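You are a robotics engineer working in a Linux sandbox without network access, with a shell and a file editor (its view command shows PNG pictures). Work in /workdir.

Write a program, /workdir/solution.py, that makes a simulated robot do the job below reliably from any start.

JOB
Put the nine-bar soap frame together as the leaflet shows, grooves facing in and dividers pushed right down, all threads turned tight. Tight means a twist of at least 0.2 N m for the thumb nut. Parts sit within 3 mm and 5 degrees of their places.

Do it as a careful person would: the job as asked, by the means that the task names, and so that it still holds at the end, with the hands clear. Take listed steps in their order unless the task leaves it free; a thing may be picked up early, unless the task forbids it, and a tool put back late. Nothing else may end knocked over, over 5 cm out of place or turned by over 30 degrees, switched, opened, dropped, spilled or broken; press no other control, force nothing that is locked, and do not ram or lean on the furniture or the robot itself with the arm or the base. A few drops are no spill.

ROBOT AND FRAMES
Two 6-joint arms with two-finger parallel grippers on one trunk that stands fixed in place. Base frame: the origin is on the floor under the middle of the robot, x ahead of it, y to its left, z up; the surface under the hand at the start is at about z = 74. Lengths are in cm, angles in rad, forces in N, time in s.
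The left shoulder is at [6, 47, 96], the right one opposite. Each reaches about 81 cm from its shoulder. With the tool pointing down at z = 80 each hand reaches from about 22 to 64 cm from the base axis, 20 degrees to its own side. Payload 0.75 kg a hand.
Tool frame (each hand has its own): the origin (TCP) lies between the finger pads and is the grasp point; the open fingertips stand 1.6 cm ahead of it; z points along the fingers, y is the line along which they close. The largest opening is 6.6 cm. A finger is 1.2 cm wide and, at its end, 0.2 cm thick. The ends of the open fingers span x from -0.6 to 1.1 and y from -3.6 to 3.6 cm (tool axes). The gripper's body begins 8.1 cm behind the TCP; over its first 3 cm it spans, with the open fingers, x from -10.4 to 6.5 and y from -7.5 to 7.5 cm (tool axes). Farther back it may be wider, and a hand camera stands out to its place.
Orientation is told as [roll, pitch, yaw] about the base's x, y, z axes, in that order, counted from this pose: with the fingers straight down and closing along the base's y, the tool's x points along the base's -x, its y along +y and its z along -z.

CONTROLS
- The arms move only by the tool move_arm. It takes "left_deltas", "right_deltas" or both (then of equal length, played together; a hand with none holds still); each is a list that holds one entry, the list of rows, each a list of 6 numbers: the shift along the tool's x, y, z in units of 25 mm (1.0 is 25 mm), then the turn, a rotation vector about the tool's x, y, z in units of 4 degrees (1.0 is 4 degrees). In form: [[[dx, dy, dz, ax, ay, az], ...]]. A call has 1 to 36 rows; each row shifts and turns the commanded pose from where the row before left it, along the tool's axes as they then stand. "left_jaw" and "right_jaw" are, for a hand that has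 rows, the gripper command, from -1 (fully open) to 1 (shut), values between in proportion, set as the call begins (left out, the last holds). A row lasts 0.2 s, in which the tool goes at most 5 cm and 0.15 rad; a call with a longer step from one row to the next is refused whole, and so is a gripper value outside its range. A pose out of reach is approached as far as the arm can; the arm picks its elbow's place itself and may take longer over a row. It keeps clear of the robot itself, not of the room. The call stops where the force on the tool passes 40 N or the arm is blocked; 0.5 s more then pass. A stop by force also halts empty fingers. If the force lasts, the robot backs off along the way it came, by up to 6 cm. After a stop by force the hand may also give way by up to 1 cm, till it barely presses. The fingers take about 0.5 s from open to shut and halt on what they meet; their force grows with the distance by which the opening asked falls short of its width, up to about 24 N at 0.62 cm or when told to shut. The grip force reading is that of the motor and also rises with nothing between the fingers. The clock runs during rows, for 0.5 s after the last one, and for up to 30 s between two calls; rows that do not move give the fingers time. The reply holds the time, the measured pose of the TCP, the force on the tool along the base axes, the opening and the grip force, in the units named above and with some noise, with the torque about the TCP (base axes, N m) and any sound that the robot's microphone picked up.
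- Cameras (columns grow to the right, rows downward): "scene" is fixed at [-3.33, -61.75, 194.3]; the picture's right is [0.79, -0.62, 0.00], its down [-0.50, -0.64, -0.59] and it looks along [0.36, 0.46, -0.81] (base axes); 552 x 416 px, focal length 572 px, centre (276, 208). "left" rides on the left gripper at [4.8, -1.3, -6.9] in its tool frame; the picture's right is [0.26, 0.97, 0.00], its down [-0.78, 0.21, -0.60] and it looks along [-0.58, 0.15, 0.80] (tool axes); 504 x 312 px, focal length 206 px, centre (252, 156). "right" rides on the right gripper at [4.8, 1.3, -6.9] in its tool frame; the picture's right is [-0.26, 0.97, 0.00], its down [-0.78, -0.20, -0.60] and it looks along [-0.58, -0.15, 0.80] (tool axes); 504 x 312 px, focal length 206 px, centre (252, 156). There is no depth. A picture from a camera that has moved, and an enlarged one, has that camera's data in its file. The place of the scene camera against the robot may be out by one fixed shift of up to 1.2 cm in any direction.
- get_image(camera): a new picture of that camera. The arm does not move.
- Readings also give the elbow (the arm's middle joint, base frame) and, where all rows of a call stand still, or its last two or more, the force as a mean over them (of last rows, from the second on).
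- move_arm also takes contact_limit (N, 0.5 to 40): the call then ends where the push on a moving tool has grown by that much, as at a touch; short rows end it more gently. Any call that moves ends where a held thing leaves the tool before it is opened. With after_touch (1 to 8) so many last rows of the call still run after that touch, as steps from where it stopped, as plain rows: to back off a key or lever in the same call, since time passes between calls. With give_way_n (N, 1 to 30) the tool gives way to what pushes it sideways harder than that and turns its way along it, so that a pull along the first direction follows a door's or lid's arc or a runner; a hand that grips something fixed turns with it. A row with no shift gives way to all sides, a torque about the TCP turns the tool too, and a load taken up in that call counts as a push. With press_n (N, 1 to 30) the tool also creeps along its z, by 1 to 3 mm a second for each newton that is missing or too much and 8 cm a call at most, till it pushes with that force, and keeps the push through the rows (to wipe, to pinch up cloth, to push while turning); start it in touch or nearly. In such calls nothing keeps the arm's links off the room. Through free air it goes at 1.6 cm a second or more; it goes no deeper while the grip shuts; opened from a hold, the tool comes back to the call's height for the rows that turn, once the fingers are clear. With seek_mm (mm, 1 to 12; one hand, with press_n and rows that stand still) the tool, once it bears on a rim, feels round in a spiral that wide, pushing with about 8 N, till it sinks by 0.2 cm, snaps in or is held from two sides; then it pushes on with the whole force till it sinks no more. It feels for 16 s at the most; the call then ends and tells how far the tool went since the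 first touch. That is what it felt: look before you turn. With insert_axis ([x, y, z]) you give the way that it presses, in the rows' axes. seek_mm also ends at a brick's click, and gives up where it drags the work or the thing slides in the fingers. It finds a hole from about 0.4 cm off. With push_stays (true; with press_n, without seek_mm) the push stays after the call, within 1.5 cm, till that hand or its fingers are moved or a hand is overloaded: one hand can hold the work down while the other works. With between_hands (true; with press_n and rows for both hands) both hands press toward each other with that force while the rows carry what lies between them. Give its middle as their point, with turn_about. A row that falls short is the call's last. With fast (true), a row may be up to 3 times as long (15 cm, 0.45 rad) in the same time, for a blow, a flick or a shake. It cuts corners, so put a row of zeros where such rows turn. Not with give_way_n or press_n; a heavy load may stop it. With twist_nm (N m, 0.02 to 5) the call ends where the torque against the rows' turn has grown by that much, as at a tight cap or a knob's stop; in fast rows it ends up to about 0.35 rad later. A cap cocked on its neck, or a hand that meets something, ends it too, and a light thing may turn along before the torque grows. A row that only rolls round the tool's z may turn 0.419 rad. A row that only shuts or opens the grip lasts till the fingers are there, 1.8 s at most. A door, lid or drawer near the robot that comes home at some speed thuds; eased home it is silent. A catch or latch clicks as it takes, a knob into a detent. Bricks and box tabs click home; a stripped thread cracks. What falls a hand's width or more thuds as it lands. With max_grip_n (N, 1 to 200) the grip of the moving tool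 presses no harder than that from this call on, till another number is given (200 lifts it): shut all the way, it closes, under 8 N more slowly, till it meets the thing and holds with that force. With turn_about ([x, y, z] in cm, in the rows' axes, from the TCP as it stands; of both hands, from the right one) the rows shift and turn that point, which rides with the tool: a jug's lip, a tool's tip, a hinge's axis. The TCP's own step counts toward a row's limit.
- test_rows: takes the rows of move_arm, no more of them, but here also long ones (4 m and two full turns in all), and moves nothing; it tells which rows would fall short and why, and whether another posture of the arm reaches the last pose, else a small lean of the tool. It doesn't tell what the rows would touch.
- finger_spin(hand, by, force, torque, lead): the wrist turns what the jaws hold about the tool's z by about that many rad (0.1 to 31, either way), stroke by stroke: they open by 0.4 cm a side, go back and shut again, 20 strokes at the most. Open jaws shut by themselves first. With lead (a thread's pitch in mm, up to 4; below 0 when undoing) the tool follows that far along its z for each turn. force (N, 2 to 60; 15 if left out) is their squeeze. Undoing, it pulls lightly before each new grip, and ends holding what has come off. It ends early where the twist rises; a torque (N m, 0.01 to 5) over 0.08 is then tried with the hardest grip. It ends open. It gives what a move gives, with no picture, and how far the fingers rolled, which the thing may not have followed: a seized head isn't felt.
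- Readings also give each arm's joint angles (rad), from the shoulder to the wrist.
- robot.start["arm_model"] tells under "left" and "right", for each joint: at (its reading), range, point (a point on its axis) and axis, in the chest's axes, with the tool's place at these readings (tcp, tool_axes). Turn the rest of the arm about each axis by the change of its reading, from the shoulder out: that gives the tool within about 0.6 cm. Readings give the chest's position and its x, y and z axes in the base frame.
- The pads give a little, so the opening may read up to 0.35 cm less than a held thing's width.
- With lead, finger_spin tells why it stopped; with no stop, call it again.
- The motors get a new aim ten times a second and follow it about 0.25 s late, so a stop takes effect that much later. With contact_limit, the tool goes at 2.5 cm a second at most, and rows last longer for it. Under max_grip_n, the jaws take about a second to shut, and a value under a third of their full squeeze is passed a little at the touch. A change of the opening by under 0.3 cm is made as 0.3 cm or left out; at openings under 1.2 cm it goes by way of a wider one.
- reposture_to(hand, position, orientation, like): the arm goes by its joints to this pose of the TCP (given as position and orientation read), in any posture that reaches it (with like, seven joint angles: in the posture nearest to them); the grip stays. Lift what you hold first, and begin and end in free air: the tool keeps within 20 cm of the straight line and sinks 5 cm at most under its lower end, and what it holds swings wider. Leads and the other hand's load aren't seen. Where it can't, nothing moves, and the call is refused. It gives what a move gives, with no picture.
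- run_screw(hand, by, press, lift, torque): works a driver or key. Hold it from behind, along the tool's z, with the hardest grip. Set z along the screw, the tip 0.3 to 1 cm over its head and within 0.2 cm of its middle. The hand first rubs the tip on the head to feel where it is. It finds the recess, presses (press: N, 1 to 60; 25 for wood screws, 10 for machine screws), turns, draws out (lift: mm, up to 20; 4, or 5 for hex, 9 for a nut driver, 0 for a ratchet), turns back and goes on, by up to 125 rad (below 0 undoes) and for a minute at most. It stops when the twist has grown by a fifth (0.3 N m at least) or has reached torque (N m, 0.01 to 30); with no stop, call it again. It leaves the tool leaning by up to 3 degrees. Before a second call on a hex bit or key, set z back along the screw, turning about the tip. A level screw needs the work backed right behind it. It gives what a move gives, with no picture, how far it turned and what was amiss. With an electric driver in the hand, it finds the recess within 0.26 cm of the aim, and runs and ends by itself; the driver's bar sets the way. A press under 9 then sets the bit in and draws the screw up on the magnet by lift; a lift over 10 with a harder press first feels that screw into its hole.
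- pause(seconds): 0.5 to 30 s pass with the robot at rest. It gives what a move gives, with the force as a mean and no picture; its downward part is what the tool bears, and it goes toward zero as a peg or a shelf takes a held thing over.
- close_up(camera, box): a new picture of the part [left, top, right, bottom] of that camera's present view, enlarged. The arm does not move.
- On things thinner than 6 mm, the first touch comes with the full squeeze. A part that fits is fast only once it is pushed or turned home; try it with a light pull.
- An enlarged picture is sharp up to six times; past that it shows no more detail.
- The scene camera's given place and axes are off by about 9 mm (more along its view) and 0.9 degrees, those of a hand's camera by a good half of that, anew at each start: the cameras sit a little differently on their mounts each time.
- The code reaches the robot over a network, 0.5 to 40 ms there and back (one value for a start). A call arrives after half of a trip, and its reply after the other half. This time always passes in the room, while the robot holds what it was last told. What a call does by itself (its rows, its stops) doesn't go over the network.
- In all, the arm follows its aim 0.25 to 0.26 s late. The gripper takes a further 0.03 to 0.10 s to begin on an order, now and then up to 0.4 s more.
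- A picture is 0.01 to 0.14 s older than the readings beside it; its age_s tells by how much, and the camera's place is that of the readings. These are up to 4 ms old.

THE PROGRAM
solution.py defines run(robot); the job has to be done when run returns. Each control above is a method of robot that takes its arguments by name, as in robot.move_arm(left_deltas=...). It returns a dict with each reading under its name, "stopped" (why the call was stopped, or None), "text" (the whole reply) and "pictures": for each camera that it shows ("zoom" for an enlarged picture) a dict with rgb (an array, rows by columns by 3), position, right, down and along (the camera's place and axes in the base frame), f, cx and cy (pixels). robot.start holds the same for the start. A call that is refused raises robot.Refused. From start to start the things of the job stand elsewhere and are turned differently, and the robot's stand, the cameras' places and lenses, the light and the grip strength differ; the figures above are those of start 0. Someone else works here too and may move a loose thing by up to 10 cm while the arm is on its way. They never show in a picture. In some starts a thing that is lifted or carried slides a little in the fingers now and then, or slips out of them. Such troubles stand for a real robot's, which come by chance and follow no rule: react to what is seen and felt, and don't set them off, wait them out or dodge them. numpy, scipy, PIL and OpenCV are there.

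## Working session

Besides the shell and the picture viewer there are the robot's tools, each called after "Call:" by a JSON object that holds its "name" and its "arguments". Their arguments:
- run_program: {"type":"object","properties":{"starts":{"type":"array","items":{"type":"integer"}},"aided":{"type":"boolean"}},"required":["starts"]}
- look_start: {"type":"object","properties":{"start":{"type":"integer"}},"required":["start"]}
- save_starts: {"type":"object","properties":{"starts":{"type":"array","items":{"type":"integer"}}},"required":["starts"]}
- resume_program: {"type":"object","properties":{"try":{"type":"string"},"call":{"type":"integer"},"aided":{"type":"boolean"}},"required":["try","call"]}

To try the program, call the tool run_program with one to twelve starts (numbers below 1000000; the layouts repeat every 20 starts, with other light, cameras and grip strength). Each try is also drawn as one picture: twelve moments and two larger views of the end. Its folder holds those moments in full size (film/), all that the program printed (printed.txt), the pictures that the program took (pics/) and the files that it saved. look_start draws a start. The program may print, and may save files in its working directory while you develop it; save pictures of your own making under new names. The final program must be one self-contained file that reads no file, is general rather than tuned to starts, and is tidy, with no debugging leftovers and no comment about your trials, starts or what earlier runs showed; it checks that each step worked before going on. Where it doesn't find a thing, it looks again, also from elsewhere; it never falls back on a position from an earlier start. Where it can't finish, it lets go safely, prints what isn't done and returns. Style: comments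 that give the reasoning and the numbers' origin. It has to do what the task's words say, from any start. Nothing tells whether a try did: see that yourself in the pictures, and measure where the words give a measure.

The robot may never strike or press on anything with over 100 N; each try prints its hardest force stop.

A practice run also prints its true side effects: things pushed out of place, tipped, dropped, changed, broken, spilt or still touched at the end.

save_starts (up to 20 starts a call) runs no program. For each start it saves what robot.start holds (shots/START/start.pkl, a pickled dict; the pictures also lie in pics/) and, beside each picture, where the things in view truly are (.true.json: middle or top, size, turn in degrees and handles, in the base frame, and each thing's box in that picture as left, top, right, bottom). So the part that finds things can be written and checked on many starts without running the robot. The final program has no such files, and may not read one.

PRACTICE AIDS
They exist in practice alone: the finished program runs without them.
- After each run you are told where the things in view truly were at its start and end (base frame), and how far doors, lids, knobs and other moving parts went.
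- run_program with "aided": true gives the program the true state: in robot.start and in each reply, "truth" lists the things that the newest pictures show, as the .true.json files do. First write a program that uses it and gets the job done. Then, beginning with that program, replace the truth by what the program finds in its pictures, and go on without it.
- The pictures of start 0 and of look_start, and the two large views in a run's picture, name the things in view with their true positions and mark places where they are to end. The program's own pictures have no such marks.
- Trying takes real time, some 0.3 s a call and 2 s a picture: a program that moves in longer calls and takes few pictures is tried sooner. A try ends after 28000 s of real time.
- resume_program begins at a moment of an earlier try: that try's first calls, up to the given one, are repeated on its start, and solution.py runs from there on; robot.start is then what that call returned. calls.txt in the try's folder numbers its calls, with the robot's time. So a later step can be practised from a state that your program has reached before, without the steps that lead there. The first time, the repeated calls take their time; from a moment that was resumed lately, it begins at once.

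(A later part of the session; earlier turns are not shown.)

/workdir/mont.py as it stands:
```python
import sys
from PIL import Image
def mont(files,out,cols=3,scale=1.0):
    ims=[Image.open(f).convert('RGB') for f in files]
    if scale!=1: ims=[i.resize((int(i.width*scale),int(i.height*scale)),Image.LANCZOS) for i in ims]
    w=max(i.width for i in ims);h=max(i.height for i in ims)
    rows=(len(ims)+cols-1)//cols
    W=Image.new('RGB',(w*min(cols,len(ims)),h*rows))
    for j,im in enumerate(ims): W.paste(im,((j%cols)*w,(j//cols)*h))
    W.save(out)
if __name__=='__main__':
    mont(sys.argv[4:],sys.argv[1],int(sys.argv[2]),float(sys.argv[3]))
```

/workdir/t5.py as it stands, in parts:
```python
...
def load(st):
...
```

```bash
cd /workdir && sed -n 245,290p src/i_job.py && cat src/h_hands.py
```

```text
            aimed = aimed + missing
            a, b = left.hand.at - right.hand.at, ends[0] - ends[1]
            T = flat(0, 0, TABLE_Z, np.arctan2(a[1], a[0]) - np.arctan2(b[1], b[0]))
            base.put(shifted(T, ((left.hand.at + right.hand.at) / 2 - apply(T, ends.mean(0))) * (1, 1, 0)))
            if stopped or norm(aimed[:2] - base.at[:2]) > 7.0:
                break
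        self.play({arm: list(np.linspace(arm.aim, arm.q, 4)) for arm in self.arms})
        self.play({arm: [] for arm in self.arms}, {arm: grip.opening + 0.4 for arm, grip in grips.items()}, rest=3)
        self.follow({arm: arm.path_to(shifted(arm.hand.T, 6.0 * Z), 1.0) for arm in self.arms})
        self.play({arm: [] for arm in self.arms}, {arm: WIDEST for arm in self.arms}, rest=2)
        self.belief.reset(base, doubt((0.5, 0.5, 0.01), (0.02, 0.02, 2.0)))
        if not self.measure(base):
            raise Lost(base)
        self.note('base at', base.at, yaw_of(base.T) / DEG)

    def off_seat(self, part, seat):
        """How far each end of a part's foot is from its place, in the seat's axes."""
        ends = np.array([X, -X]) * (part.shape.size[0] / 2 if part.kind != 'nut' else 0)
        return apply(inverse(self.base.T @ seat) @ part.T, ends) - ends

    def insert(self, arm, seat):
        """Lines the held part up over its seat by sight, lowers it into its guides and pushes it down."""
        part, base = arm.held, self.base
        entry = ENTRY[part.kind]

        def over(height):
            return self.carried_to(arm, base.T @ pose(height * Z) @ seat)

        arm.goal = over(0)
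        self.travel(arm, arm.within_reach(over(entry + 3.0)))
        guides = apply(base.T @ pose(entry * Z) @ seat, part.shape.corners)
        self.stand_by(self.other(arm), guides, [over(entry + 0.7), over(entry + 3.0), over(0)])
        for _ in range(4):
            self.belief.loosen(base, NUDGED * (1, 1, 0, 0, 0, 0.5))
            for _ in range(4):
                before = self.off_seat(part, seat)
                self.measure_held(arm)
                miss = self.off_seat(part, seat)
                self.note('over', part.kind, miss.ravel())
                if arm.margin(arm.joints_for(over(0))) < 0 or self.room(arm, part, base.T @ seat, arm.grip) < -0.2:
                    raise Trouble(f'the {part.kind} has turned in the fingers so that it cannot be put in')
                if np.abs(miss - before)[:, :2].max() < 0.15 and np.abs(miss - (entry + 0.7) * Z).max() < 0.5:
                    break
                self.line(arm, over(entry + 0.7), 1.0)
            # The joints stick and slip by a millimetre, so the part only sinks while the readings have it in line.
            for _ in range(14):


# ---------------------------------------------------------------------------------------------
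# Handling: choosing grips, taking parts, passing them on, setting them down
# ---------------------------------------------------------------------------------------------

NUDGED = doubt((0.12, 0.12, 0.02), (0.2, 0.1, 0.5))     # a thing at rest may have been brushed against
SHOVED = doubt((0.8, 0.8, 0.05), (1.0, 0.3, 4.0))
LEVEL = np.array([1, 1, 0, 0, 0, 1])
IN_HAND = doubt((0.04, 0.02, 0.04), (1.5, 1.0, 0.5))    # about the fingertips; a plate rocks between them
SLID = doubt((0.5, 0.05, 0.5), (4.0, 8.0, 2.0))
DOUBTFUL = 0.62     # with less support than this, a wider search is worth trying

Plan = collections.namedtuple('Plan', 'cost part arm grip start goal', defaults=[None] * 5)
NO_PLAN = Plan(np.inf)


def fingertips(arm):
    return arm.hand.T @ pose((TIP_X, 0, TIP))


def level_frame(body):
    return flat(*body.middle, yaw_of(body.T))


def strain(arm, T):
    """How badly a hand pose suits the arm: 0 well within reach, infinite out of it. What went wrong before counts too."""
    q = arm.joints_for(T)
    if arm.margin(q) < 0.06:
        return np.inf
    failed = sum(np.exp(-np.sum((step_between(T, U) / doubt(3.0, 15.0)) ** 2)) for U in arm.failures)
    return (max(0.95 - q[2], 0) / 0.2) ** 2 + 0.03 * q[5] ** 2 + 3.0 * failed


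class Hands(Finder):
    def holder(self, part):
        return next((arm for arm in self.arms if arm.held is part), None)

    def slack_of(self, body):
        """How little and how much a body may have moved unnoticed, and in which frame that is told."""
        if self.holder(body):
            return IN_HAND, SLID, fingertips(self.holder(body))
        return (0.3 * NUDGED * LEVEL, SHOVED * LEVEL, body.T) if body is self.base else (NUDGED, SHOVED, level_frame(body))

    def judge(self, views, body, first=1.0):
        """Finds a body that may have moved a little or, failing that, more. Gives its support, or None if it isn't seen.

        The base is checked in the same way each time, since all the work is aimed by it.
        """
        base, before = self.base, self.belief.saved()

        def attempt(slacks):
            self.belief.restore(before)
            for thing, slack in slacks.items():
                self.belief.loosen(thing, slack, frame=self.slack_of(thing)[2])
            return self.fit(views, list(slacks)), slacks, self.belief.saved()

        def worth(seen):
            return sum(own.share + own.weakest for own in seen.values())

        seen, slacks, state = attempt({thing: first * self.slack_of(thing)[0] for thing in (base, body)})
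        for thing in list(slacks):
            if thing in seen and seen[thing].worth < DOUBTFUL + 0.1 and (thing is body or seen[thing].count > 60):
                wider = attempt(slacks | {thing: self.slack_of(thing)[1]})
                if wider[0].keys() == seen.keys() and worth(wider[0]) > worth(seen) + 0.15:
                    self.note('wider', thing, np.array(seen[thing]), np.array(wider[0][thing]))
                    seen, slacks, state = wider
        self.belief.restore(state if body not in seen or seen[body].share >= FITTING else before)
        self.note('judged', {thing: np.array(own) for thing, own in seen.items()})
        if body is not base and base in seen and seen[base].count > 150 and seen[base].share < 0.4:
            raise Lost(base)
        return seen[body] if body in seen and seen[body].share >= FITTING else None

    def shown(self, camera, points):
        """Those of the points that are in a camera's view and not behind an arm."""
        lens = self.lenses[camera]
        pixels = lens.project(points)
        depth = apply(inverse(camera.T), points)[:, 2]
        arms = [body for arm in self.arms for body in (arm.fingers if arm.camera is camera else arm.bodies)]
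        return points[lens.inside(pixels) & (depth > 2.0) & (lens.cast(pixels, arms)[0] > depth - 0.3)]

    def pictures_of(self, body):
        """A close picture of a body and what lies round and under it, from every camera that sees it."""
        own, views = body.shape.points, []
        points = apply(body.T, np.vstack([own, own + np.sign(own - body.shape.middle) * (1.5, 1.0, 0) - 3.0 * Z]))
        for camera in self.cameras:
            shown = self.shown(camera, points)
            views += filter(None, [self.picture(camera, shown)] if len(shown) > 0.05 * len(points) else [])
        for view in views:
            view.stance = self.stance()
        return views

    def measure(self, body, first=1.0):
        return self.judge(self.pictures_of(body), body, first)

    def find_in_hand(self, arm):
        """Tries every way in which a part can have turned or slid between the fingertips, against all cameras."""
        part, pivot = arm.held, Body('carrier', pose((TIP_X, 0, TIP)), arm.hand)
        around = pivot.at + (part.shape.size[0] / 2 + 2) * np.r_[np.eye(3), -np.eye(3)]
        views = [self.picture(camera) for camera in (arm.camera, self.other(arm).camera)] + [self.picture(self.scene_camera, around)]
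        part.hand_to(pivot)
        steps, trials = grid((2.0, 0.4), 0, (1.6, 0.4), 0, (7.5 * DEG, 1.5 * DEG), 0), []
        for angle in np.arange(-60, 61, 15) * DEG:
            pivot.local = pose((TIP_X, 0, TIP), turn(Y * angle))
            merits = self.merits([view for view in views if view], [part], pivot, steps, 0.25)
            trials.append((merits.max(), pivot.local @ step_pose(steps[merits.argmax()])))
        self.note('in hand', np.array([trial[0] for trial in trials]))
        merit, found = max(trials, key=lambda trial: trial[0])
        pivot.local = found if merit > 0.3 else pose((TIP_X, 0, TIP))
        part.hand_to(arm.hand)
        self.belief.reset(part, 0.5 * SLID, fingertips(arm))

    def measure_held(self, arm, first=1.0):
        part = arm.held
        self.check_hold(arm)
        seen = self.measure(part, first)
        if not seen or seen.worth < DOUBTFUL:
            before = self.belief.saved()
            self.find_in_hand(arm)
            again = self.measure(part, 0.0)
            if not seen and not again:
                raise Lost(part)
            if not again or seen and again.worth < seen.worth + 0.05:
                self.belief.restore(before)
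        arm.grip = arm.grip.as_measured(inverse(part.local))

    def room(self, arm, part, T, grip):
        """How much room the hand has when it comes to this grip on a part that is at T, or leaves it."""
        others = [body for body in self.obstacles if body is not part and body not in self.other(arm).bodies]
        return min(arm.gap_at(arm.joints_for(T @ U), others, grip.opening, loaded=False) for U in (grip.T, grip.backed(2.5)))

    def grips_at(self, arm, part, T):
        """The cost of each of a part's grips that the arm can reach, and lift, with the part at T."""
        costs = {}
        for grip in [arm.grip] if arm.held is part else GRIPS[part.kind]:
            U = T @ grip.T
            cost = strain(arm, U) if U[2, 2] < -0.5 else np.inf
            if cost < np.inf:
                cost += 0.3 * strain(arm, shifted(U, 5 * Z))
            if cost < np.inf:
                costs[grip] = cost
        return costs

    def cheapest(self, starts, goals, arms):
        """The best plan to bring one of some (part, pose) starts to one of the goals, with one grip."""
        plans, sample_part = [], starts[0][0]
        for arm in [arm for arm in arms if self.holder(sample_part) in (None, arm)]:
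            ends = [(U, self.grips_at(arm, sample_part, U)) for goal in goals for U in alike(sample_part.kind, goal)]
            for part, T in starts if any(costs for _, costs in ends) else ():
                for grip, cost in ({arm.grip: 0.0} if arm.held is part else self.grips_at(arm, part, T)).items():
                    plans += [Plan(grip.cost + cost + costs[grip], part, arm, grip, T, U) for U, costs in ends if grip in costs]
        rooms = {}

        def room(plan, T):
            if (plan.arm, plan.grip, id(T)) not in rooms:
                rooms[plan.arm, plan.grip, id(T)] = self.room(plan.arm, plan.part, T, plan.grip)
            return rooms[plan.arm, plan.grip, id(T)]

        # Where nothing else will do, a fingertip may come to rest on what lies next to the part.
        for least, extra in ((0.1, 0.0), (-0.15, 5.0)):
            for plan in sorted(plans, key=cost_of):
                if (plan.arm.held is plan.part or room(plan, plan.start) > least) and room(plan, plan.goal) > 0.1:
                    return plan._replace(cost=plan.cost + extra)
        return NO_PLAN

    def meeting(self, part, goals):
        """A plan to lift a lying part and one to take it over in the air, with a grip that suits one of the goals."""
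        options = []
        for giver in [arm for arm in self.arms if self.holder(part) in (None, arm)]:
            taker = self.other(giver)
            lifts = {giver.grip: 0.0} if giver.held is part else self.grips_at(giver, part, part.T)
            lifts = list(itertools.islice((grip for grip in sorted(lifts, key=lambda grip: grip.cost + lifts[grip])
                                           if giver.held is part or self.room(giver, part, part.T, grip) > -0.1), 16))
            onward = {}
            for U in [U for goal in goals for U in alike(part.kind, goal)] if lifts else ():
                for grip, cost in self.grips_at(taker, part, U).items():
                    onward[grip] = min(cost + grip.cost, onward.get(grip, np.inf))
            for T in MEETINGS[part.kind] if onward else ():
                gives = [(grip.cost + strain(giver, T @ grip.T), grip) for grip in lifts if (T @ grip.T)[2, 2] < -0.3]
                takes = self.grips_at(taker, part, T) if min(gives, key=cost_of, default=NO_PLAN)[0] < np.inf else {}
                options += [(first + takes[grip] + onward[grip], giver, lift, grip, T)
                            for first, lift in gives if first < np.inf for grip in takes if grip in onward]
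        apart = {}
        for cost, giver, lift, grip, T in sorted(options, key=cost_of):
            taker, stages = self.other(giver), ((0.0, grip.opening), (3.0, WIDEST))
            if (lift, grip) not in apart:
                apart[lift, grip] = all(gap(lift.bodies(0.0, lift.opening), grip.bodies(*stage)) > 0.8 for stage in stages)
            with posed([(giver, giver.joints_for(T @ lift.T), lift.opening)] if apart[lift, grip] else []):
                if apart[lift, grip] and all(taker.gap_at(taker.joints_for(T @ grip.backed(by)), giver.bodies, opening) > 0.7
                                             for by, opening in stages):
                    return Plan(cost, part, giver, lift, part.T, T), grip
        return NO_PLAN, None

    def faces_right_way(self, part, view):
        """Whether a wall's grooves are on the side where its model has them; if not, the model is turned round."""
        T, scores = part.T, []
        for U in (T @ HALF_TURN, T):
            part.put(U)
            hits, count = self.tally([view], [part])
            scores.append(hits[0] - 0.5 * count[0])
        self.note('grooves', scores)
        if scores[0] > scores[1] + 3:
            part.put(T @ HALF_TURN)
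            self.belief.reset(part, NUDGED)
        return scores[0] <= scores[1] + 3

    def reach_for(self, arm, part, grip):
        """Brings the open fingers round a part, looking at it twice on the way."""
        planned, arm.goal = self.room(arm, part, part.T, grip), part.T @ grip.T
        self.travel(arm, arm.within_reach(part.T @ grip.backed(6.5)), {arm: WIDEST})
        for height in (3.2, 3.0):
            if not self.judge([self.picture(arm.camera)], part) and not self.measure(part):
                raise Lost(part)
            if self.room(arm, part, part.T, grip) < min(planned, 0.15) - 0.1 or arm.margin(arm.joints_for(part.T @ grip.T)) < 0.02:
                raise Trouble(f'the {part.kind} lies otherwise than it seemed from afar')
            if height > 3.0 and part.kind in ('side', 'end') and not self.holder(part):
                if not self.faces_right_way(part, self.picture(arm.camera)):
                    raise Trouble(f'the {part.kind} has its grooves on the other side')
            self.line(arm, part.T @ grip.backed(height), widths={arm: WIDEST if height > 3.0 else grip.opening})
        self.settle(arm, part.T @ grip.backed(3.0), 0.2)
        self.line(arm, part.T @ grip.T, 1.0)
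        self.settle(arm, part.T @ grip.T)
        if grip.width > 10 * part.shape.size[1]:
            # A divider that lies flat is only 3 mm high: the fingertips have to rest on the table.
            self.line(arm, part.T @ grip.backed(-0.5), 0.5)

    def shut_on(self, arm, part, grip):
        self.jaws(arm, 0.0)
        self.note('shut', part.kind, arm.width, show(inverse(part.T @ grip.T) @ arm.hand.T))
        if not -0.35 < arm.width - grip.width < 0.3 or arm.width < 0.1:
            raise Trouble(f'the fingers shut to {arm.width:.1f} cm on the {part.kind}, which is {grip.width:.1f} cm thick')

    def take_hold(self, arm, part, grip):
        """From now on the part rides with the hand. The fingers have centred it and turned it square to them."""
        miss = step_between(part.T @ grip.T @ pose((TIP_X, 0, TIP)), fingertips(arm)) * (1, 0, 1, 0, 1, 0)
        part.parent, arm.held, arm.grip, arm.hold = arm.hand, part, grip, arm.width
        part.local = inverse(grip.T @ pose((TIP_X, 0, TIP)) @ step_pose(miss) @ pose((-TIP_X, 0, -TIP)))
        self.belief.reset(part, doubt((0.1, 0.04, 0.1), (2.0, 1.5, 1.0)), fingertips(arm))

    def pick(self, plan):
        arm, part = plan.arm, plan.part
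        if arm.held is not part:
            self.reach_for(arm, part, plan.grip)
            self.shut_on(arm, part, plan.grip)
            height = 6.0 if part.parent is self.base else 3.5
            self.take_hold(arm, part, plan.grip)
            self.line(arm, arm.within_reach(shifted(arm.hand.T, height * Z)), 1.0)
        self.check_hold(arm)

    def has_slipped(self, arm):
        """Fingers that have lost their part shut further. A nut that turns from its corners to its flats takes 0.2 cm."""
        return arm.held and arm.width < max(arm.hold - 0.5, 0.08)

    def check_hold(self, arm):
        if self.has_slipped(arm):
            raise Lost(arm.held)

    def back_off(self, arm, opening, way=Z):
        """Opens the fingers a little, draws the hand clear and opens them fully."""
        self.jaws(arm, opening)
        self.line(arm, arm.within_reach(shifted(arm.hand.T, 3.0 * way)), 1.0)
        self.line(arm, arm.within_reach(shifted(arm.hand.T, 4.0 * way)), widths={arm: WIDEST})

    def let_go(self, arm, parent):
        part, arm.held = arm.held, None
        part.hand_to(parent)
        self.back_off(arm, arm.grip.opening)

    def hand_over(self, plan, goals):
        """Carries the held part to the meeting place, sees how it hangs by then, and has the other hand take it."""
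        giver, taker, part = plan.arm, self.other(plan.arm), plan.part
        self.travel(giver, plan.goal @ inverse(part.local))
        self.stand_by(taker, part.corners, [giver.hand.T])
        self.measure_held(giver)
        plan, grip = self.meeting(part, goals)
        if plan is NO_PLAN:
            raise Trouble(f'the {part.kind} hangs so that the other hand cannot take it')
        self.note('handover', giver.name, round(plan.cost, 1), show(plan.grip.T), show(grip.T), show(plan.goal))
        self.travel(giver, plan.goal @ inverse(part.local))
        self.reach_for(taker, part, grip)
        self.check_hold(giver)
        self.shut_on(taker, part, grip)
        away = -part.T[:3, :3] @ giver.grip.toward
        self.take_hold(taker, part, grip)
        giver.held = None
        self.back_off(giver, giver.grip.opening, away)
        self.park(giver)
        self.check_hold(taker)

    def stand_by(self, arm, points, working):
        """Places an arm's camera where it sees these points past the other arm, which is to work at the given poses."""
        other, target = self.other(arm), points.mean(0)
        ghosts = []
        for T in [*working, other.within_reach(shifted(working[-1], 7.0 * Z))]:
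            with posed([(other, other.joints_for(T), WIDEST)]):
                ghosts += [Body(body.kind, body.T) for body in other.bodies]
        lens = copy.copy(self.lenses[arm.camera])

        def worth(T):
            lens.camera = Body('camera', T @ arm.camera.local)
            depth = apply(inverse(lens.camera.T), points)[:, 2]
            pixels = lens.project(points)
            own = [Body(finger.kind, T @ finger.local) for finger in arm.fingers]
            shown = lens.cast(pixels, ghosts[:len(other.bodies)] + own)[0] > depth
            return np.mean(shown & lens.inside(pixels)) - depth.mean() / 100

        straight = np.arctan2(*(target - arm.mount.at)[1::-1])
        options = [(worth(arm.hand.T) + 0.12, None)] if arm.gap_at(arm.q, ghosts, table=False) > 2.0 else []
        for off, (distance, dip) in itertools.product((0, 0.5, -0.5, 1.0, -1.0), ((22, 42), (30, 40), (40, 38))):
            T = self.vantage(arm, target, distance, [sight(straight + off, dip * DEG)], ghosts)
            if T is not None:
                options.append((worth(T), T))
        for score, T in sorted(options, key=lambda option: -option[0]):
            path = T is not None and self.clear_way(arm, T, CLEARANCES[:1])
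            self.note('stand by', arm.name, round(score, 2), T is None or bool(path))
            if path:
                self.follow({arm: path}, {arm: WIDEST})
            if path or T is None:
                return
        self.park(arm)

    def carried_to(self, arm, T):
        """The hand's pose that brings the held part's foot to T. How a plate rocks between the fingers is left alone."""
        local = arm.held.local
        closing = local[1, :3] * np.sign(local[1, 1])
        rocked = np.arctan2(closing[2], closing[1]) * (arm.held.kind in PLATES and abs(closing[1]) > 0.9)
        return T @ inverse(local @ pose(rotation=turn(X * rocked)))

    def put_down(self, arm, T, parent):
        """Stands the held part on a level spot."""
        part, arm.goal = arm.held, self.carried_to(arm, T)
        self.travel(arm, arm.within_reach(self.carried_to(arm, shifted(T, 3.0 * Z))))
        self.stand_by(self.other(arm), apply(T, part.shape.corners), [arm.hand.T, self.carried_to(arm, T)])
        self.measure_held(arm)
        self.line(arm, self.carried_to(arm, shifted(T, 0.8 * Z)), 1.0)
        self.settle(arm, self.carried_to(arm, shifted(T, 0.8 * Z)), 0.15)
        self.line(arm, self.carried_to(arm, shifted(T, -0.25 * Z)), 0.5)
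        self.check_hold(arm)
        self.let_go(arm, parent)
        part.put(T)
        self.belief.reset(part, doubt((0.25, 0.25, 0.03), (0.5, 0.3, 2.0)), level_frame(part))
        if not self.measure(part):
            raise Lost(part)
        self.note('put down', part.kind, part.middle, truth_near(self, part))
```

```bash
cd /workdir && cat src/b_model.py
```

```text
# ---------------------------------------------------------------------------------------------
# Models of the things. Each is a few convex solids; its origin is the middle of its foot,
# x runs along it and z up.
# ---------------------------------------------------------------------------------------------

TABLE_Z = 74.0
TABLE, WHITE, BROWN, YELLOW, RACK, BLUE, PINK, GROOVE, BLACK, STEEL, HOLE, FINGER, VOID, HIDDEN = range(14)


class Solid:
    """The convex body between two matching rings of corners."""

    def __init__(self, first, second, tint):
        first, second = np.array(first, float), np.array(second, float)
        n = len(first)
        self.tint = tint
        self.corners = np.vstack([first, second])
        ring = [(i, (i + 1) % n) for i in range(n)]
        self.edges = np.array(ring + [(a + n, b + n) for a, b in ring] + [(i, i + n) for i in range(n)])
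        caps = [np.cross(r[1] - r[0], r[2] - r[0]) for r in (first, second)]
        normals = np.vstack([np.cross(np.roll(first, -1, 0) - first, second - first)] + caps)
        points = np.vstack([first, first[0], second[0]])
        outward = np.sign(np.sum(normals * (points - self.corners.mean(0)), axis=1))
        self.normals = normals * (outward / norm(normals, axis=1))[:, None]
        self.offsets = np.sum(self.normals * points, axis=1)


def prism(outline, axis, low, high, tint):
    """A convex outline, given in the two other axes, drawn out along one axis."""
    return Solid(*(np.insert(np.array(outline, float), axis, level, axis=1) for level in (low, high)), tint)


def oblong(xs, ys, z):
    return [(xs[0], ys[0], z), (xs[1], ys[0], z), (xs[1], ys[1], z), (xs[0], ys[1], z)]


def box(xs, ys, zs, tint):
    return Solid(oblong(xs, ys, zs[0]), oblong(xs, ys, zs[1]), tint)


def disc(x, y, radius, zs, tint, sides=20):
    angles = np.arange(sides) * 2 * np.pi / sides
    return prism(np.c_[x + radius * np.cos(angles), y + radius * np.sin(angles)], 2, zs[0], zs[1], tint)


def span(half):
    return -half, half


G = dict(plate=1.6, floor=2.0, floor_x=9.85, floor_y=7.45, plate_x=13.5, plate_y=10.5,
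         post_in=11.09, post_out=12.5, post_y0=6.31, post_y1=9.35, top=6.2, lead=0.15, lead_h=0.4,
         wing_x=8.7, wing_in=8.67, wing_out=9.35, wing_top=6.2, wlead=0.15, wlead_h=0.4,
         stud_x=11.8, stud_y=8.05, stud_r=0.3, stud_top=8.8, stud_c=0.05,
         side_l=11.0, side_g=3.35, end_l=7.45, end_g=2.55, wall_t=0.55, wall_h=4.6, groove=0.21, groove_y=0.15,
         flare=0.16, flare_h=0.3, end_c=0.12, end_ch=0.25, side_c=0.12, side_ch=0.25,
         long_l=10.25, long_g=3.35, cross_l=7.85, cross_g=2.55, div_t=0.15, div_h=4.2, slot=0.21, slot_h=2.05,
         sflare=0.17, sflare_h=0.28, div_c=0.19, div_ch=0.3,
         bar_l=13.0, bar_w=1.0, bar_h=1.2, hole_x=11.8, hole_r=0.4, nut_r=1.35, nut_h=1.6, nut_hole=0.33,
         board=0.8, rail_x=7.0, rail_y0=-3.55, rail_y1=10.5, brail_x=7.0, brail_w=0.58, brail_y0=-11.8, brail_y1=-4.45,
         rail_w=0.58, rail_top=2.2, srail_x=5.2, lrack_x=13.5, srack_x=10, rack_y=12.5,
         f_z=1.52, f_x0=-0.11, f_x1=0.88, f_t=0.158, f_r0=-1.09, f_r1=1.41, f_rt=1.42, f_y=-0.013, f_ry=0.258)


def base_solids():
    g = G
    solids = [box(span(g['plate_x']), span(g['plate_y']), (0, g['plate']), WHITE),
              box(span(g['floor_x']), span(g['floor_y']), (g['plate'], g['floor']), WHITE)]
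    for sx, sy in itertools.product((1, -1), repeat=2):
        post = [(g['post_in'], g['plate']), (g['post_out'], g['plate']), (g['post_out'], g['top']),
                (g['post_in'] + g['lead'], g['top']), (g['post_in'], g['top'] - g['lead_h'])]
        wing = [(g['wing_in'], g['plate']), (g['wing_out'], g['plate']), (g['wing_out'], g['wing_top']),
                (g['wing_in'] + g['wlead'], g['wing_top']), (g['wing_in'], g['wing_top'] - g['wlead_h'])]
        solids += [prism(np.array(post) * (sx, 1), 1, sy * g['post_y0'], sy * g['post_y1'], BROWN),
                   prism(np.array(wing) * (sy, 1), 0, sx * g['wing_x'], sx * g['post_in'], BROWN),
                   disc(sx * g['stud_x'], sy * g['stud_y'], g['stud_r'], (g['top'], g['stud_top'] - g['stud_c']), STEEL)]
    return solids


def wall_solids(half, groove_at, c, ch):
    """A side or an end: a back plate and three panels with the grooves between them, facing +y."""
    g = G
    h, w, f, fh = g['wall_h'], g['groove'], g['flare'], g['flare_h']
    back = [(-half + c, 0), (half - c, 0), (half, ch), (half, h), (-half, h), (-half, ch)]
    a, b = groove_at - w, groove_at + w
    middle = [(-a, 0), (a, 0), (a, h - fh), (a - f, h), (-a + f, h), (-a, h - fh)]
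    outer = np.array([(b, 0), (half - c, 0), (half, ch), (half, h), (b + f, h), (b, h - fh)])
    return [prism(back, 1, -g['wall_t'], g['groove_y'], YELLOW)] + [
        prism(panel, 1, g['groove_y'], g['wall_t'], YELLOW) for panel in (middle, outer, outer * (-1, 1))] + [
        box((k * a, k * b), (g['groove_y'], g['wall_t'] - 0.002), (0.002, h - fh), GROOVE) for k in (1, -1)]


def divider_solids(half, slot_at, slots_up, tint):
    g = G
    h, m, f, fh, c, ch = g['div_h'], g['slot_h'], g['sflare'], g['sflare_h'], g['div_c'], g['div_ch']
    a, b = slot_at - g['slot'], slot_at + g['slot']
    if slots_up:
        strip = [(-half + c, 0), (half - c, 0), (half, ch), (half, m), (-half, m), (-half, ch)]
        middle = [(-a, m), (a, m), (a, h - fh), (a - f, h), (-a + f, h), (-a, h - fh)]
        outer = np.array([(b, m), (half, m), (half, h), (b + f, h), (b, h - fh)])
    else:
        strip = [(-half, m), (half, m), (half, h), (-half, h)]
        middle = [(-a, m), (a, m), (a, fh), (a - f, 0), (-a + f, 0), (-a, fh)]
        outer = np.array([(b, m), (half, m), (half, ch), (half - c, 0), (b + f, 0), (b, fh)])
    return [prism(part, 1, -g['div_t'], g['div_t'], tint) for part in (strip, middle, outer, outer * (-1, 1))]


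def bar_solids():
    g = G
    return [box(span(g['bar_l']), span(g['bar_w']), (0, g['bar_h']), BROWN)] + [
        disc(x, 0, g['hole_r'], (-0.002, g['bar_h'] + 0.002), HOLE, 12) for x in span(g['hole_x'])]


def nut_solids():
    g = G
    return [disc(0, 0, g['nut_r'], (0.57, g['nut_h']), BLACK, 12), disc(0, 0, 0.6, (0, 0.57), YELLOW, 12),
            disc(0, 0, g['nut_hole'], (-0.002, g['nut_h'] + 0.002), HOLE, 12)]


def rack_solids(half, rail_at, for_bars):
    g = G
    solids = [box(span(half), span(g['rack_y']), (0, g['board']), RACK)]
    for x in span(rail_at):
        solids.append(box((x - g['rail_w'], x + g['rail_w']), (g['rail_y0'], g['rail_y1']), (g['board'], g['rail_top']), HIDDEN))
    for x in span(g['brail_x']) if for_bars else ():
        solids.append(box((x - g['brail_w'], x + g['brail_w']), (g['brail_y0'], g['brail_y1']), (g['board'], 1.6), HIDDEN))
    return solids


def finger_solids(side):
    g = G
    def level(z):
        k = (g['f_z'] - z) / 2.75
        mix = lambda a, b: g[a] + k * (g[b] - g[a])
        return oblong((mix('f_x0', 'f_r0'), mix('f_x1', 'f_r1')), (side * mix('f_y', 'f_ry'), side * mix('f_t', 'f_rt')), z)
    rings = [level(-1.23)] + [oblong(xs, side * np.array(ys), z) for xs, ys, z in (
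        ((-2.05, 2.0), (0.45, 2.25), -3.45), ((-2.65, 2.85), (0.55, 2.45), -4.75), ((-2.65, 3.05), (0.55, 2.45), -7.7))]
    return [Solid(level(g['f_z']), level(-1.23), FINGER)] + [Solid(a, b, HIDDEN) for a, b in zip(rings, rings[1:])]


def gripper_solids():
    """The gripper's body as the task gives it, and the wrist behind it."""
    return [box((-10.4, 6.5), span(7.5), (-11.1, -8.1), HIDDEN), box((-10.4, 6.5), span(4.5), (-15.0, -11.1), HIDDEN),
            box(span(3.5), span(4.0), (-23.0, -15.0), HIDDEN)]


def make_solids():
    g = G
    return {'base': base_solids(),
            'side': wall_solids(g['side_l'], g['side_g'], g['side_c'], g['side_ch']),
            'end': wall_solids(g['end_l'], g['end_g'], g['end_c'], g['end_ch']),
            'long divider': divider_solids(g['long_l'], g['long_g'], True, BLUE),
            'cross divider': divider_solids(g['cross_l'], g['cross_g'], False, PINK),
            'bar': bar_solids(), 'nut': nut_solids(),
            'long rack': rack_solids(g['lrack_x'], g['rail_x'], True),
            'short rack': rack_solids(g['srack_x'], g['srail_x'], False),
            'finger+': finger_solids(1), 'finger-': finger_solids(-1), 'hand': gripper_solids(),
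            'leaflet': [box((0, 30), span(25), (0, 30), HIDDEN)],
            'link': [box(span(4.0), span(5.0), (-4.0, 34.0), HIDDEN)],
            'turret': [disc(0, 0, 8.0, (-12.0, 4.0), HIDDEN, 8)],
            'platform': [box((-10, 18.2), span(61), (70, 84), VOID)],
            'room': [box((-60, 0), (side * 62, side * 100), (0, 130), HIDDEN) for side in (1, -1)],
            'floor': [box((-150, 0), span(150), (-1, 0.001), VOID)]}


class Shape:
    """A model's solids, with their planes and points along their edges gathered for distance tests."""

    def __init__(self, solids):
        self.solids = solids
        self.normals = np.vstack([solid.normals for solid in solids])
        self.offsets = np.concatenate([solid.offsets for solid in solids])
        self.firsts = np.cumsum([0] + [len(solid.offsets) for solid in solids[:-1]])
        points = np.vstack([np.linspace(a, b, min(int(norm(b - a) / 0.7) + 2, 60))
                            for solid in solids for a, b in solid.corners[solid.edges]])
        self.points = points[np.unique(np.round(points / 0.2), axis=0, return_index=True)[1]]
        self.low, self.high = points.min(0), points.max(0)
        self.middle, self.size = (self.low + self.high) / 2, self.high - self.low
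        self.corners = np.array(list(itertools.product(*zip(self.low, self.high))))

    def distance(self, points, enough):
        near = points[np.all((points > self.low - enough) & (points < self.high + enough), axis=1)]
        if not len(near):
            return enough
        return min(np.maximum.reduceat(near @ self.normals.T - self.offsets, self.firsts, axis=1).min(), enough)


SHAPES = {kind: Shape(solids) for kind, solids in make_solids().items()}


class Body:
    """A thing, a hand or a camera, with its pose in the frame of whatever carries it."""

    def __init__(self, kind, local=np.eye(4), parent=None):
        self.kind, self.local, self.parent = kind, local, parent
        self.shape = SHAPES.get(kind)

    @property
    def T(self):
        return self.local if self.parent is None else self.parent.T @ self.local

    @property
    def at(self):
        return self.T[:3, 3]

    @property
    def middle(self):
        return apply(self.T, self.shape.middle)

    @property
    def corners(self):
        return apply(self.T, self.shape.corners)

    def put(self, T):
        self.local = T if self.parent is None else inverse(self.parent.T) @ T

    def hand_to(self, parent):
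        T = self.T
        self.parent = parent
        self.put(T)

    def chain(self):
        return [self] + (self.parent.chain() if self.parent else [])

    def state(self):
        return self.local

    def restate(self, state, step):
        self.local = state @ step_pose(step)

    def twists(self):
        """Shift and turn, in its own axes, for a unit of each of the six numbers that place it."""
        return np.eye(6)


def gap(movers, obstacles, table=False, enough=5.0):
    """The least distance between two sets of bodies, below 0 where they overlap, and enough at the most."""
    least = enough
    placed = [(body.shape, body.T, body.middle) for body in obstacles]
    for mover in movers:
        own, T, middle = mover.shape, mover.T, mover.middle
        if table:
            least = min(least, apply(T, own.points)[:, 2].min() - TABLE_Z)
        for shape, U, other_middle in placed:
            if norm(middle - other_middle) < (norm(own.size) + norm(shape.size)) / 2 + least:
                between = inverse(U) @ T
                least = min(least, shape.distance(apply(between, own.points), max(least, 0)),
                            own.distance(apply(inverse(between), shape.points), max(least, 0)))
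    return least
```

```bash
cd /workdir && cat ov.py | head -30; python3 ov.py runs/030_start117 3 0.6 86-100; ls runs/030_start117/pics | sed -n 1,200p | tr '\n' ' ' | cut -c1-1500
```

```text
import sys,glob
from mont import mont
run="/tmp/ov" if sys.argv[1]=="off" else sorted(glob.glob("runs/*"+sys.argv[1]+"*"))[-1];fs=sorted(glob.glob(run+'/o*.jpg'))
sel=[]
for a in sys.argv[4:]:
    lo,_,hi=a.partition('-');sel+=[f for f in fs if int(lo)<=int(f[-8:-4])<=int(hi or lo)]
print(run,[f[-8:-4] for f in sel]);mont(sel,'view/a.png',int(sys.argv[2]),float(sys.argv[3]))
000_left.json 000_left.png 000_right.json 000_right.png 000_scene.json 000_scene.png 001_left.json 001_left.png 002_right.json 002_right.png 004_left.json 004_left.png 007_right.json 007_right.png 008_scene.json 008_scene.png 010_left.json 010_left.png 013_right.json 013_right.png 015_left.json 015_left.png 018_right.json 018_right.png 020_left.json 020_left.png 023_right.json 023_right.png 024_scene.json 024_scene.png 027_left.json 027_left.png 029_left.json 029_left.png 039_zoom.json 039_zoom.png 040_zoom.json 040_zoom.png 041_zoom.json 041_zoom.png 050_zoom.json 050_zoom.png 051_zoom.json 051_zoom.png 052_zoom.json 052_zoom.png 055_left.json 055_left.png 058_right.json 058_right.png 073_zoom.json 073_zoom.png 074_zoom.json 074_zoom.png 075_zoom.json 075_zoom.png 081_left.json 081_left.png 082_left.json 082_left.png 084_left.json 084_left.png 096_zoom.json 096_zoom.png 097_zoom.json 097_zoom.png 098_zoom.json 098_zoom.png 100_zoom.json 100_zoom.png 101_zoom.json 101_zoom.png 102_zoom.json 102_zoom.png 110_zoom.json 110_zoom.png 111_zoom.json 111_zoom.png 112_zoom.json 112_zoom.png 119_zoom.json 119_zoom.png 120_zoom.json 120_zoom.png 121_zoom.json 121_zoom.png 129_zoom.json 129_zoom.png 132_left.json 132_left.png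 134_zoom.json 134_zoom.png 137_right.json 137_right.png 139_right.json 139_right.png 141_zoom.json 141_zoom.png 142_left.json 142_left.png 144_right.json 144_right.png 146_left.json 146_left.png 148_right.json 148_right.png 149_scene.json 149_scene.png 151_left.jsoTraceback (most recent call last):
  File "/workdir/ov.py", line 3, in <module>
    run="/tmp/ov" if sys.argv[1]=="off" else sorted(glob.glob("runs/*"+sys.argv[1]+"*"))[-1];fs=sorted(glob.glob(run+'/o*.jpg'))
                                             ~~~~~~~~~~~~~~~~~~~~~~~~~~~~~~~~~~~~~~~~~~~^^^^
IndexError: list index out of range
```

```bash
cd /workdir && python3 ov.py 030_start117 3 0.6 86-100
```

```text
runs/030_start117 ['0089', '0090', '0091', '0097', '0098', '0099']
```

View /workdir/view/a.png

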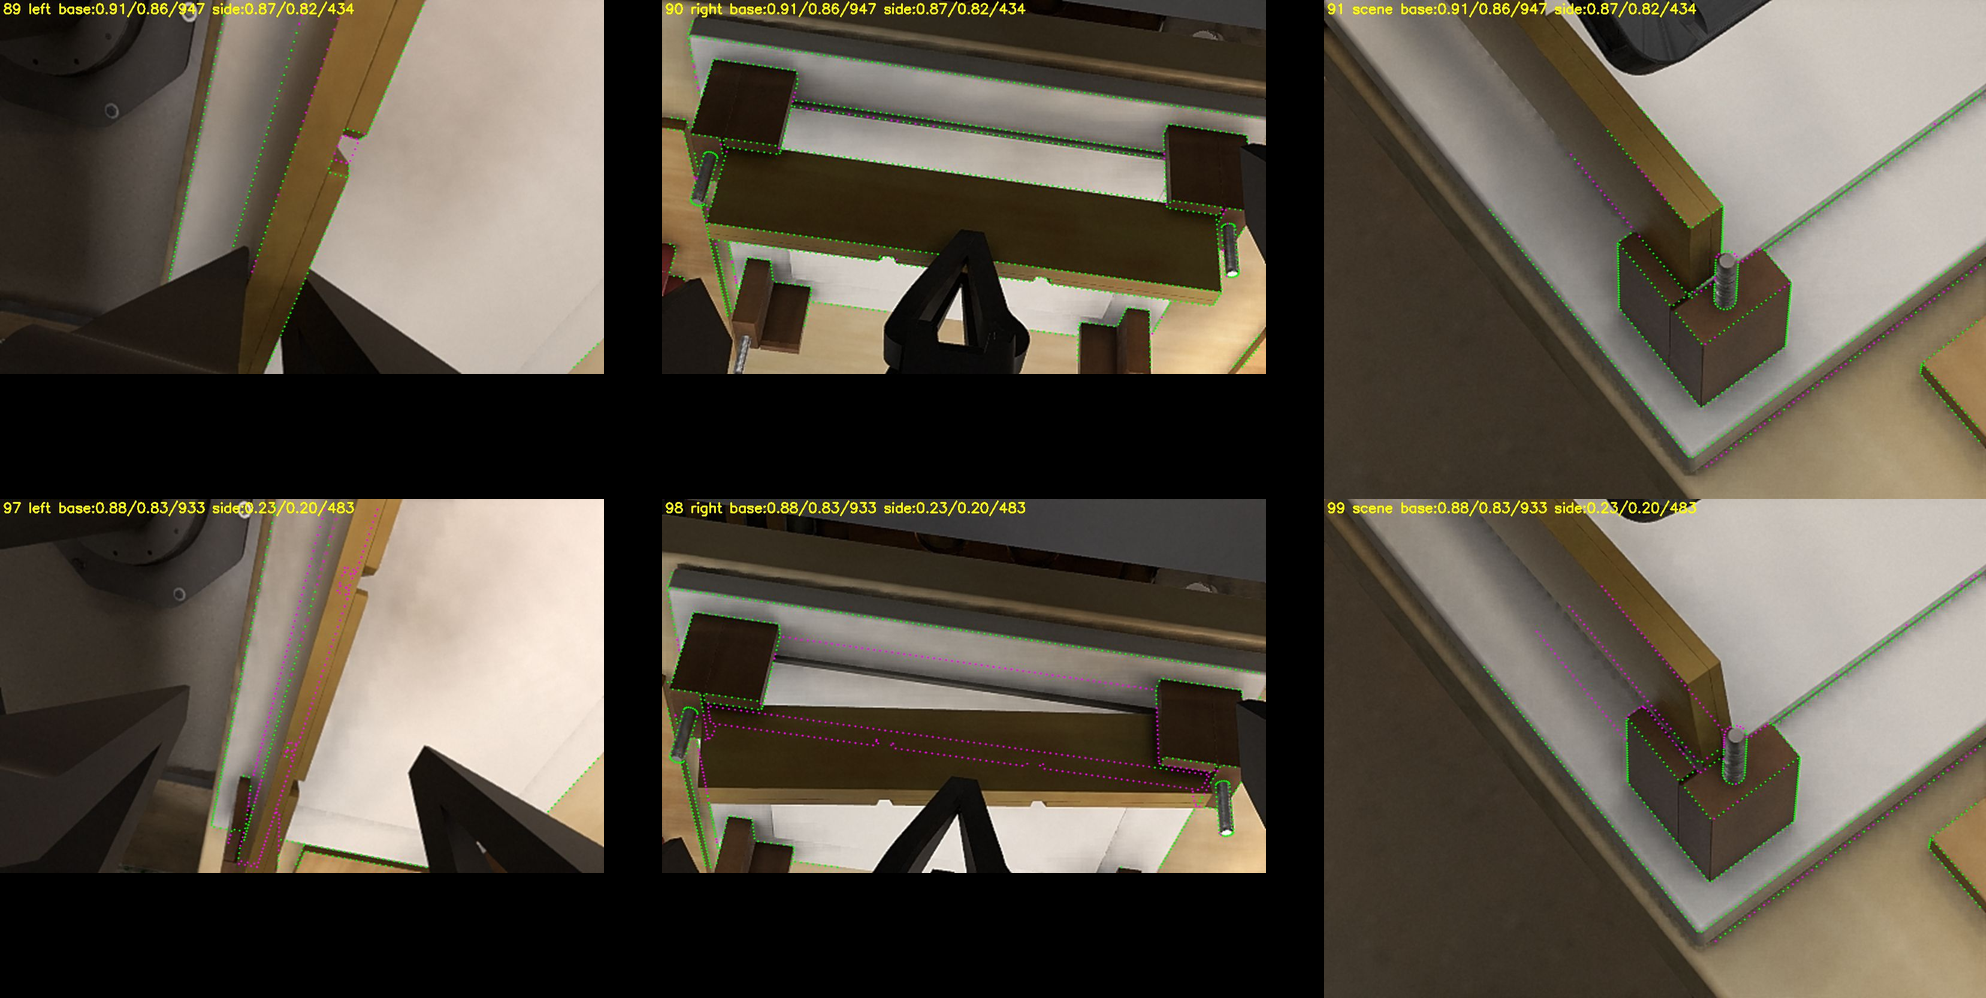

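```bash
cd /workdir && cat > /tmp/p.py <<'E'
import pickle,glob,numpy as np
def replies(run):
    f=open(run+'/replies.pkl','rb')
    while True:
        try: yield pickle.load(f)
        except EOFError: return
last=None
for n,c,k,r in replies('runs/030_start100'):
    t=r.get('truth') or []
    t=t['things'] if isinstance(t,dict) else t
    for x in t:
        if x['name']=='frame base':
            s=(tuple(x['centre']),x['yaw'],x['tilt'])
            if s!=last: print(n,c,s)
            last=s
E
python3 - < /tmp/p.py | tail -40; grep -h "down \[" runs/030_*/log.txt runs/029_*/log.txt | sed 's/.*down//' | tr -d '[]' | awk '{x=($1<0?-$1:$1); z=($3>$6?$3:$6); printf "%.1f %.1f\n", x, z}' | sort | uniq -c | sort -k3,3n | tail -25
```

```text
704 move_arm ((37.5, 1.5, 78.3), -179.0, 1)
705 move_arm ((37.5, 1.4, 78.3), -179.0, 1)
710 move_arm ((37.4, 1.5, 78.3), -179.0, 1)
713 move_arm ((37.4, 1.5, 78.3), -180.0, 1)
715 move_arm ((37.4, 1.5, 78.3), -179.0, 1)
726 move_arm ((37.4, 1.5, 78.3), -180.0, 1)
728 move_arm ((37.4, 1.5, 78.3), -179.0, 1)
751 move_arm ((37.4, 1.5, 78.3), -180.0, 1)
752 move_arm ((37.4, 1.4, 78.3), -180.0, 1)
757 move_arm ((37.3, 1.4, 78.3), -180.0, 1)
758 move_arm ((37.4, 1.3, 78.3), -179.0, 1)
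765 move_arm ((37.5, 1.2, 78.3), -179.0, 1)
772 move_arm ((37.4, 1.2, 78.3), -179.0, 1)
790 move_arm ((37.4, 1.1, 78.3), -179.0, 1)
797 move_arm ((37.5, 1.1, 78.3), -179.0, 1)
805 move_arm ((37.4, 1.1, 78.3), -179.0, 1)
806 move_arm ((37.5, 1.0, 78.3), -178.0, 1)
812 move_arm ((37.5, 1.0, 78.3), -179.0, 1)
813 move_arm ((37.6, 0.8, 78.3), -178.0, 1)
826 move_arm ((37.7, 0.6, 78.3), -177.0, 1)
843 move_arm ((37.6, 0.5, 78.3), -177.0, 1)
844 move_arm ((37.7, 0.5, 78.3), -177.0, 1)
845 move_arm ((37.7, 0.4, 78.3), -177.0, 1)
847 move_arm ((37.8, 0.4, 78.3), -176.0, 1)
852 move_arm ((37.7, 0.3, 78.3), -177.0, 1)
853 move_arm ((37.8, 0.3, 78.3), -176.0, 1)
861 move_arm ((37.7, 0.3, 78.3), -176.0, 1)
862 move_arm ((37.8, 0.2, 78.3), -176.0, 1)
900 move_arm ((37.7, 0.2, 78.3), -176.0, 1)
907 move_arm ((37.7, 0.3, 78.3), -176.0, 1)
914 move_arm ((37.8, 0.3, 78.3), -176.0, 1)
920 move_arm ((37.8, 0.2, 78.3), -176.0, 1)
925 move_arm ((37.8, 0.3, 78.3), -176.0, 1)
927 move_arm ((37.8, 0.2, 78.3), -177.0, 1)
941 move_arm ((37.8, 0.3, 78.3), -176.0, 1)
946 move_arm ((37.8, 0.3, 78.3), -177.0, 1)
947 move_arm ((37.8, 0.2, 78.3), -177.0, 1)
948 move_arm ((37.9, 0.2, 78.3), -177.0, 1)
957 move_arm ((37.8, 0.3, 78.3), -177.0, 1)
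960 move_arm ((37.7, 0.4, 78.3), -177.0, 1)
      1 0.1 -0.2
      1 0.0 -0.1
      1 0.1 -0.1
      1 0.2 -0.1
      1 0.0 -0.0
      1 0.0 0.0
      1 0.1 -0.0
      1 0.2 0.0
     10 0.1 0.0
      2 0.3 0.1
     19 0.2 0.1
     20 0.0 0.1
     69 0.1 0.1
      1 0.3 0.2
      6 0.0 0.2
     10 0.2 0.2
     32 0.1 0.2
      1 0.1 0.3
      1 0.2 0.3
      2 0.1 0.4
      1 0.6 0.9
      1 0.6 2.1
      1 0.4 2.3
      1 0.6 2.3
```

```bash
cd /workdir && grep -h "TROUBLE" runs/030_*/log.txt | cut -c1-150 | sed 's/^\[[0-9]* [0-9]*s\] //' | sort | uniq -c; grep -c TROUBLE runs/030_*/log.txt; for r in runs/030_*; do echo $r; python3 dist.py $r 2>&1 | tail -4; done; grep -h "entered" runs/030_*/log.txt runs/029_*/log.txt | sed 's/.*entered//' | tr -d '[]' | awk '{x=($1<0?-$1:$1); z=$3-$6; if(z<0)z=-z; printf "%.1f\n", z}' | sort | uniq -c
```

```text
      3 TROUBLE a cross divider is not where it was
      3 TROUBLE a nut is not where it was
      4 TROUBLE a side is not where it was
      8 TROUBLE no hand can bring a side from where it lies to where it has to go
      1 TROUBLE the arm was stopped: stopped in row 10 (right hand): the held thing left the tool; the commanded pose is now the measured one
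      1 TROUBLE the bar has turned in the fingers so that it cannot be put in
      2 TROUBLE the left arm has no clear way to [31. -2. 87.]
      2 TROUBLE the right arm has no clear way to [31. -2. 87.]
      1 TROUBLE the right arm has no clear way to [31. -3. 88.]
runs/030_start100/log.txt:0
runs/030_start101/log.txt:0
runs/030_start102/log.txt:9
runs/030_start104/log.txt:2
runs/030_start105/log.txt:0
runs/030_start106/log.txt:0
runs/030_start107/log.txt:0
runs/030_start109/log.txt:2
runs/030_start110/log.txt:2
runs/030_start111/log.txt:3
runs/030_start114/log.txt:1
runs/030_start117/log.txt:6
runs/030_start100
runs/030_start101
runs/030_start102
runs/030_start104
runs/030_start105
runs/030_start106
runs/030_start107
runs/030_start109
runs/030_start110
runs/030_start111
runs/030_start114
runs/030_start117
    184 0.0
     64 0.1
      9 0.2
      1 0.5
      1 0.6
      1 1.3
      1 1.5
```

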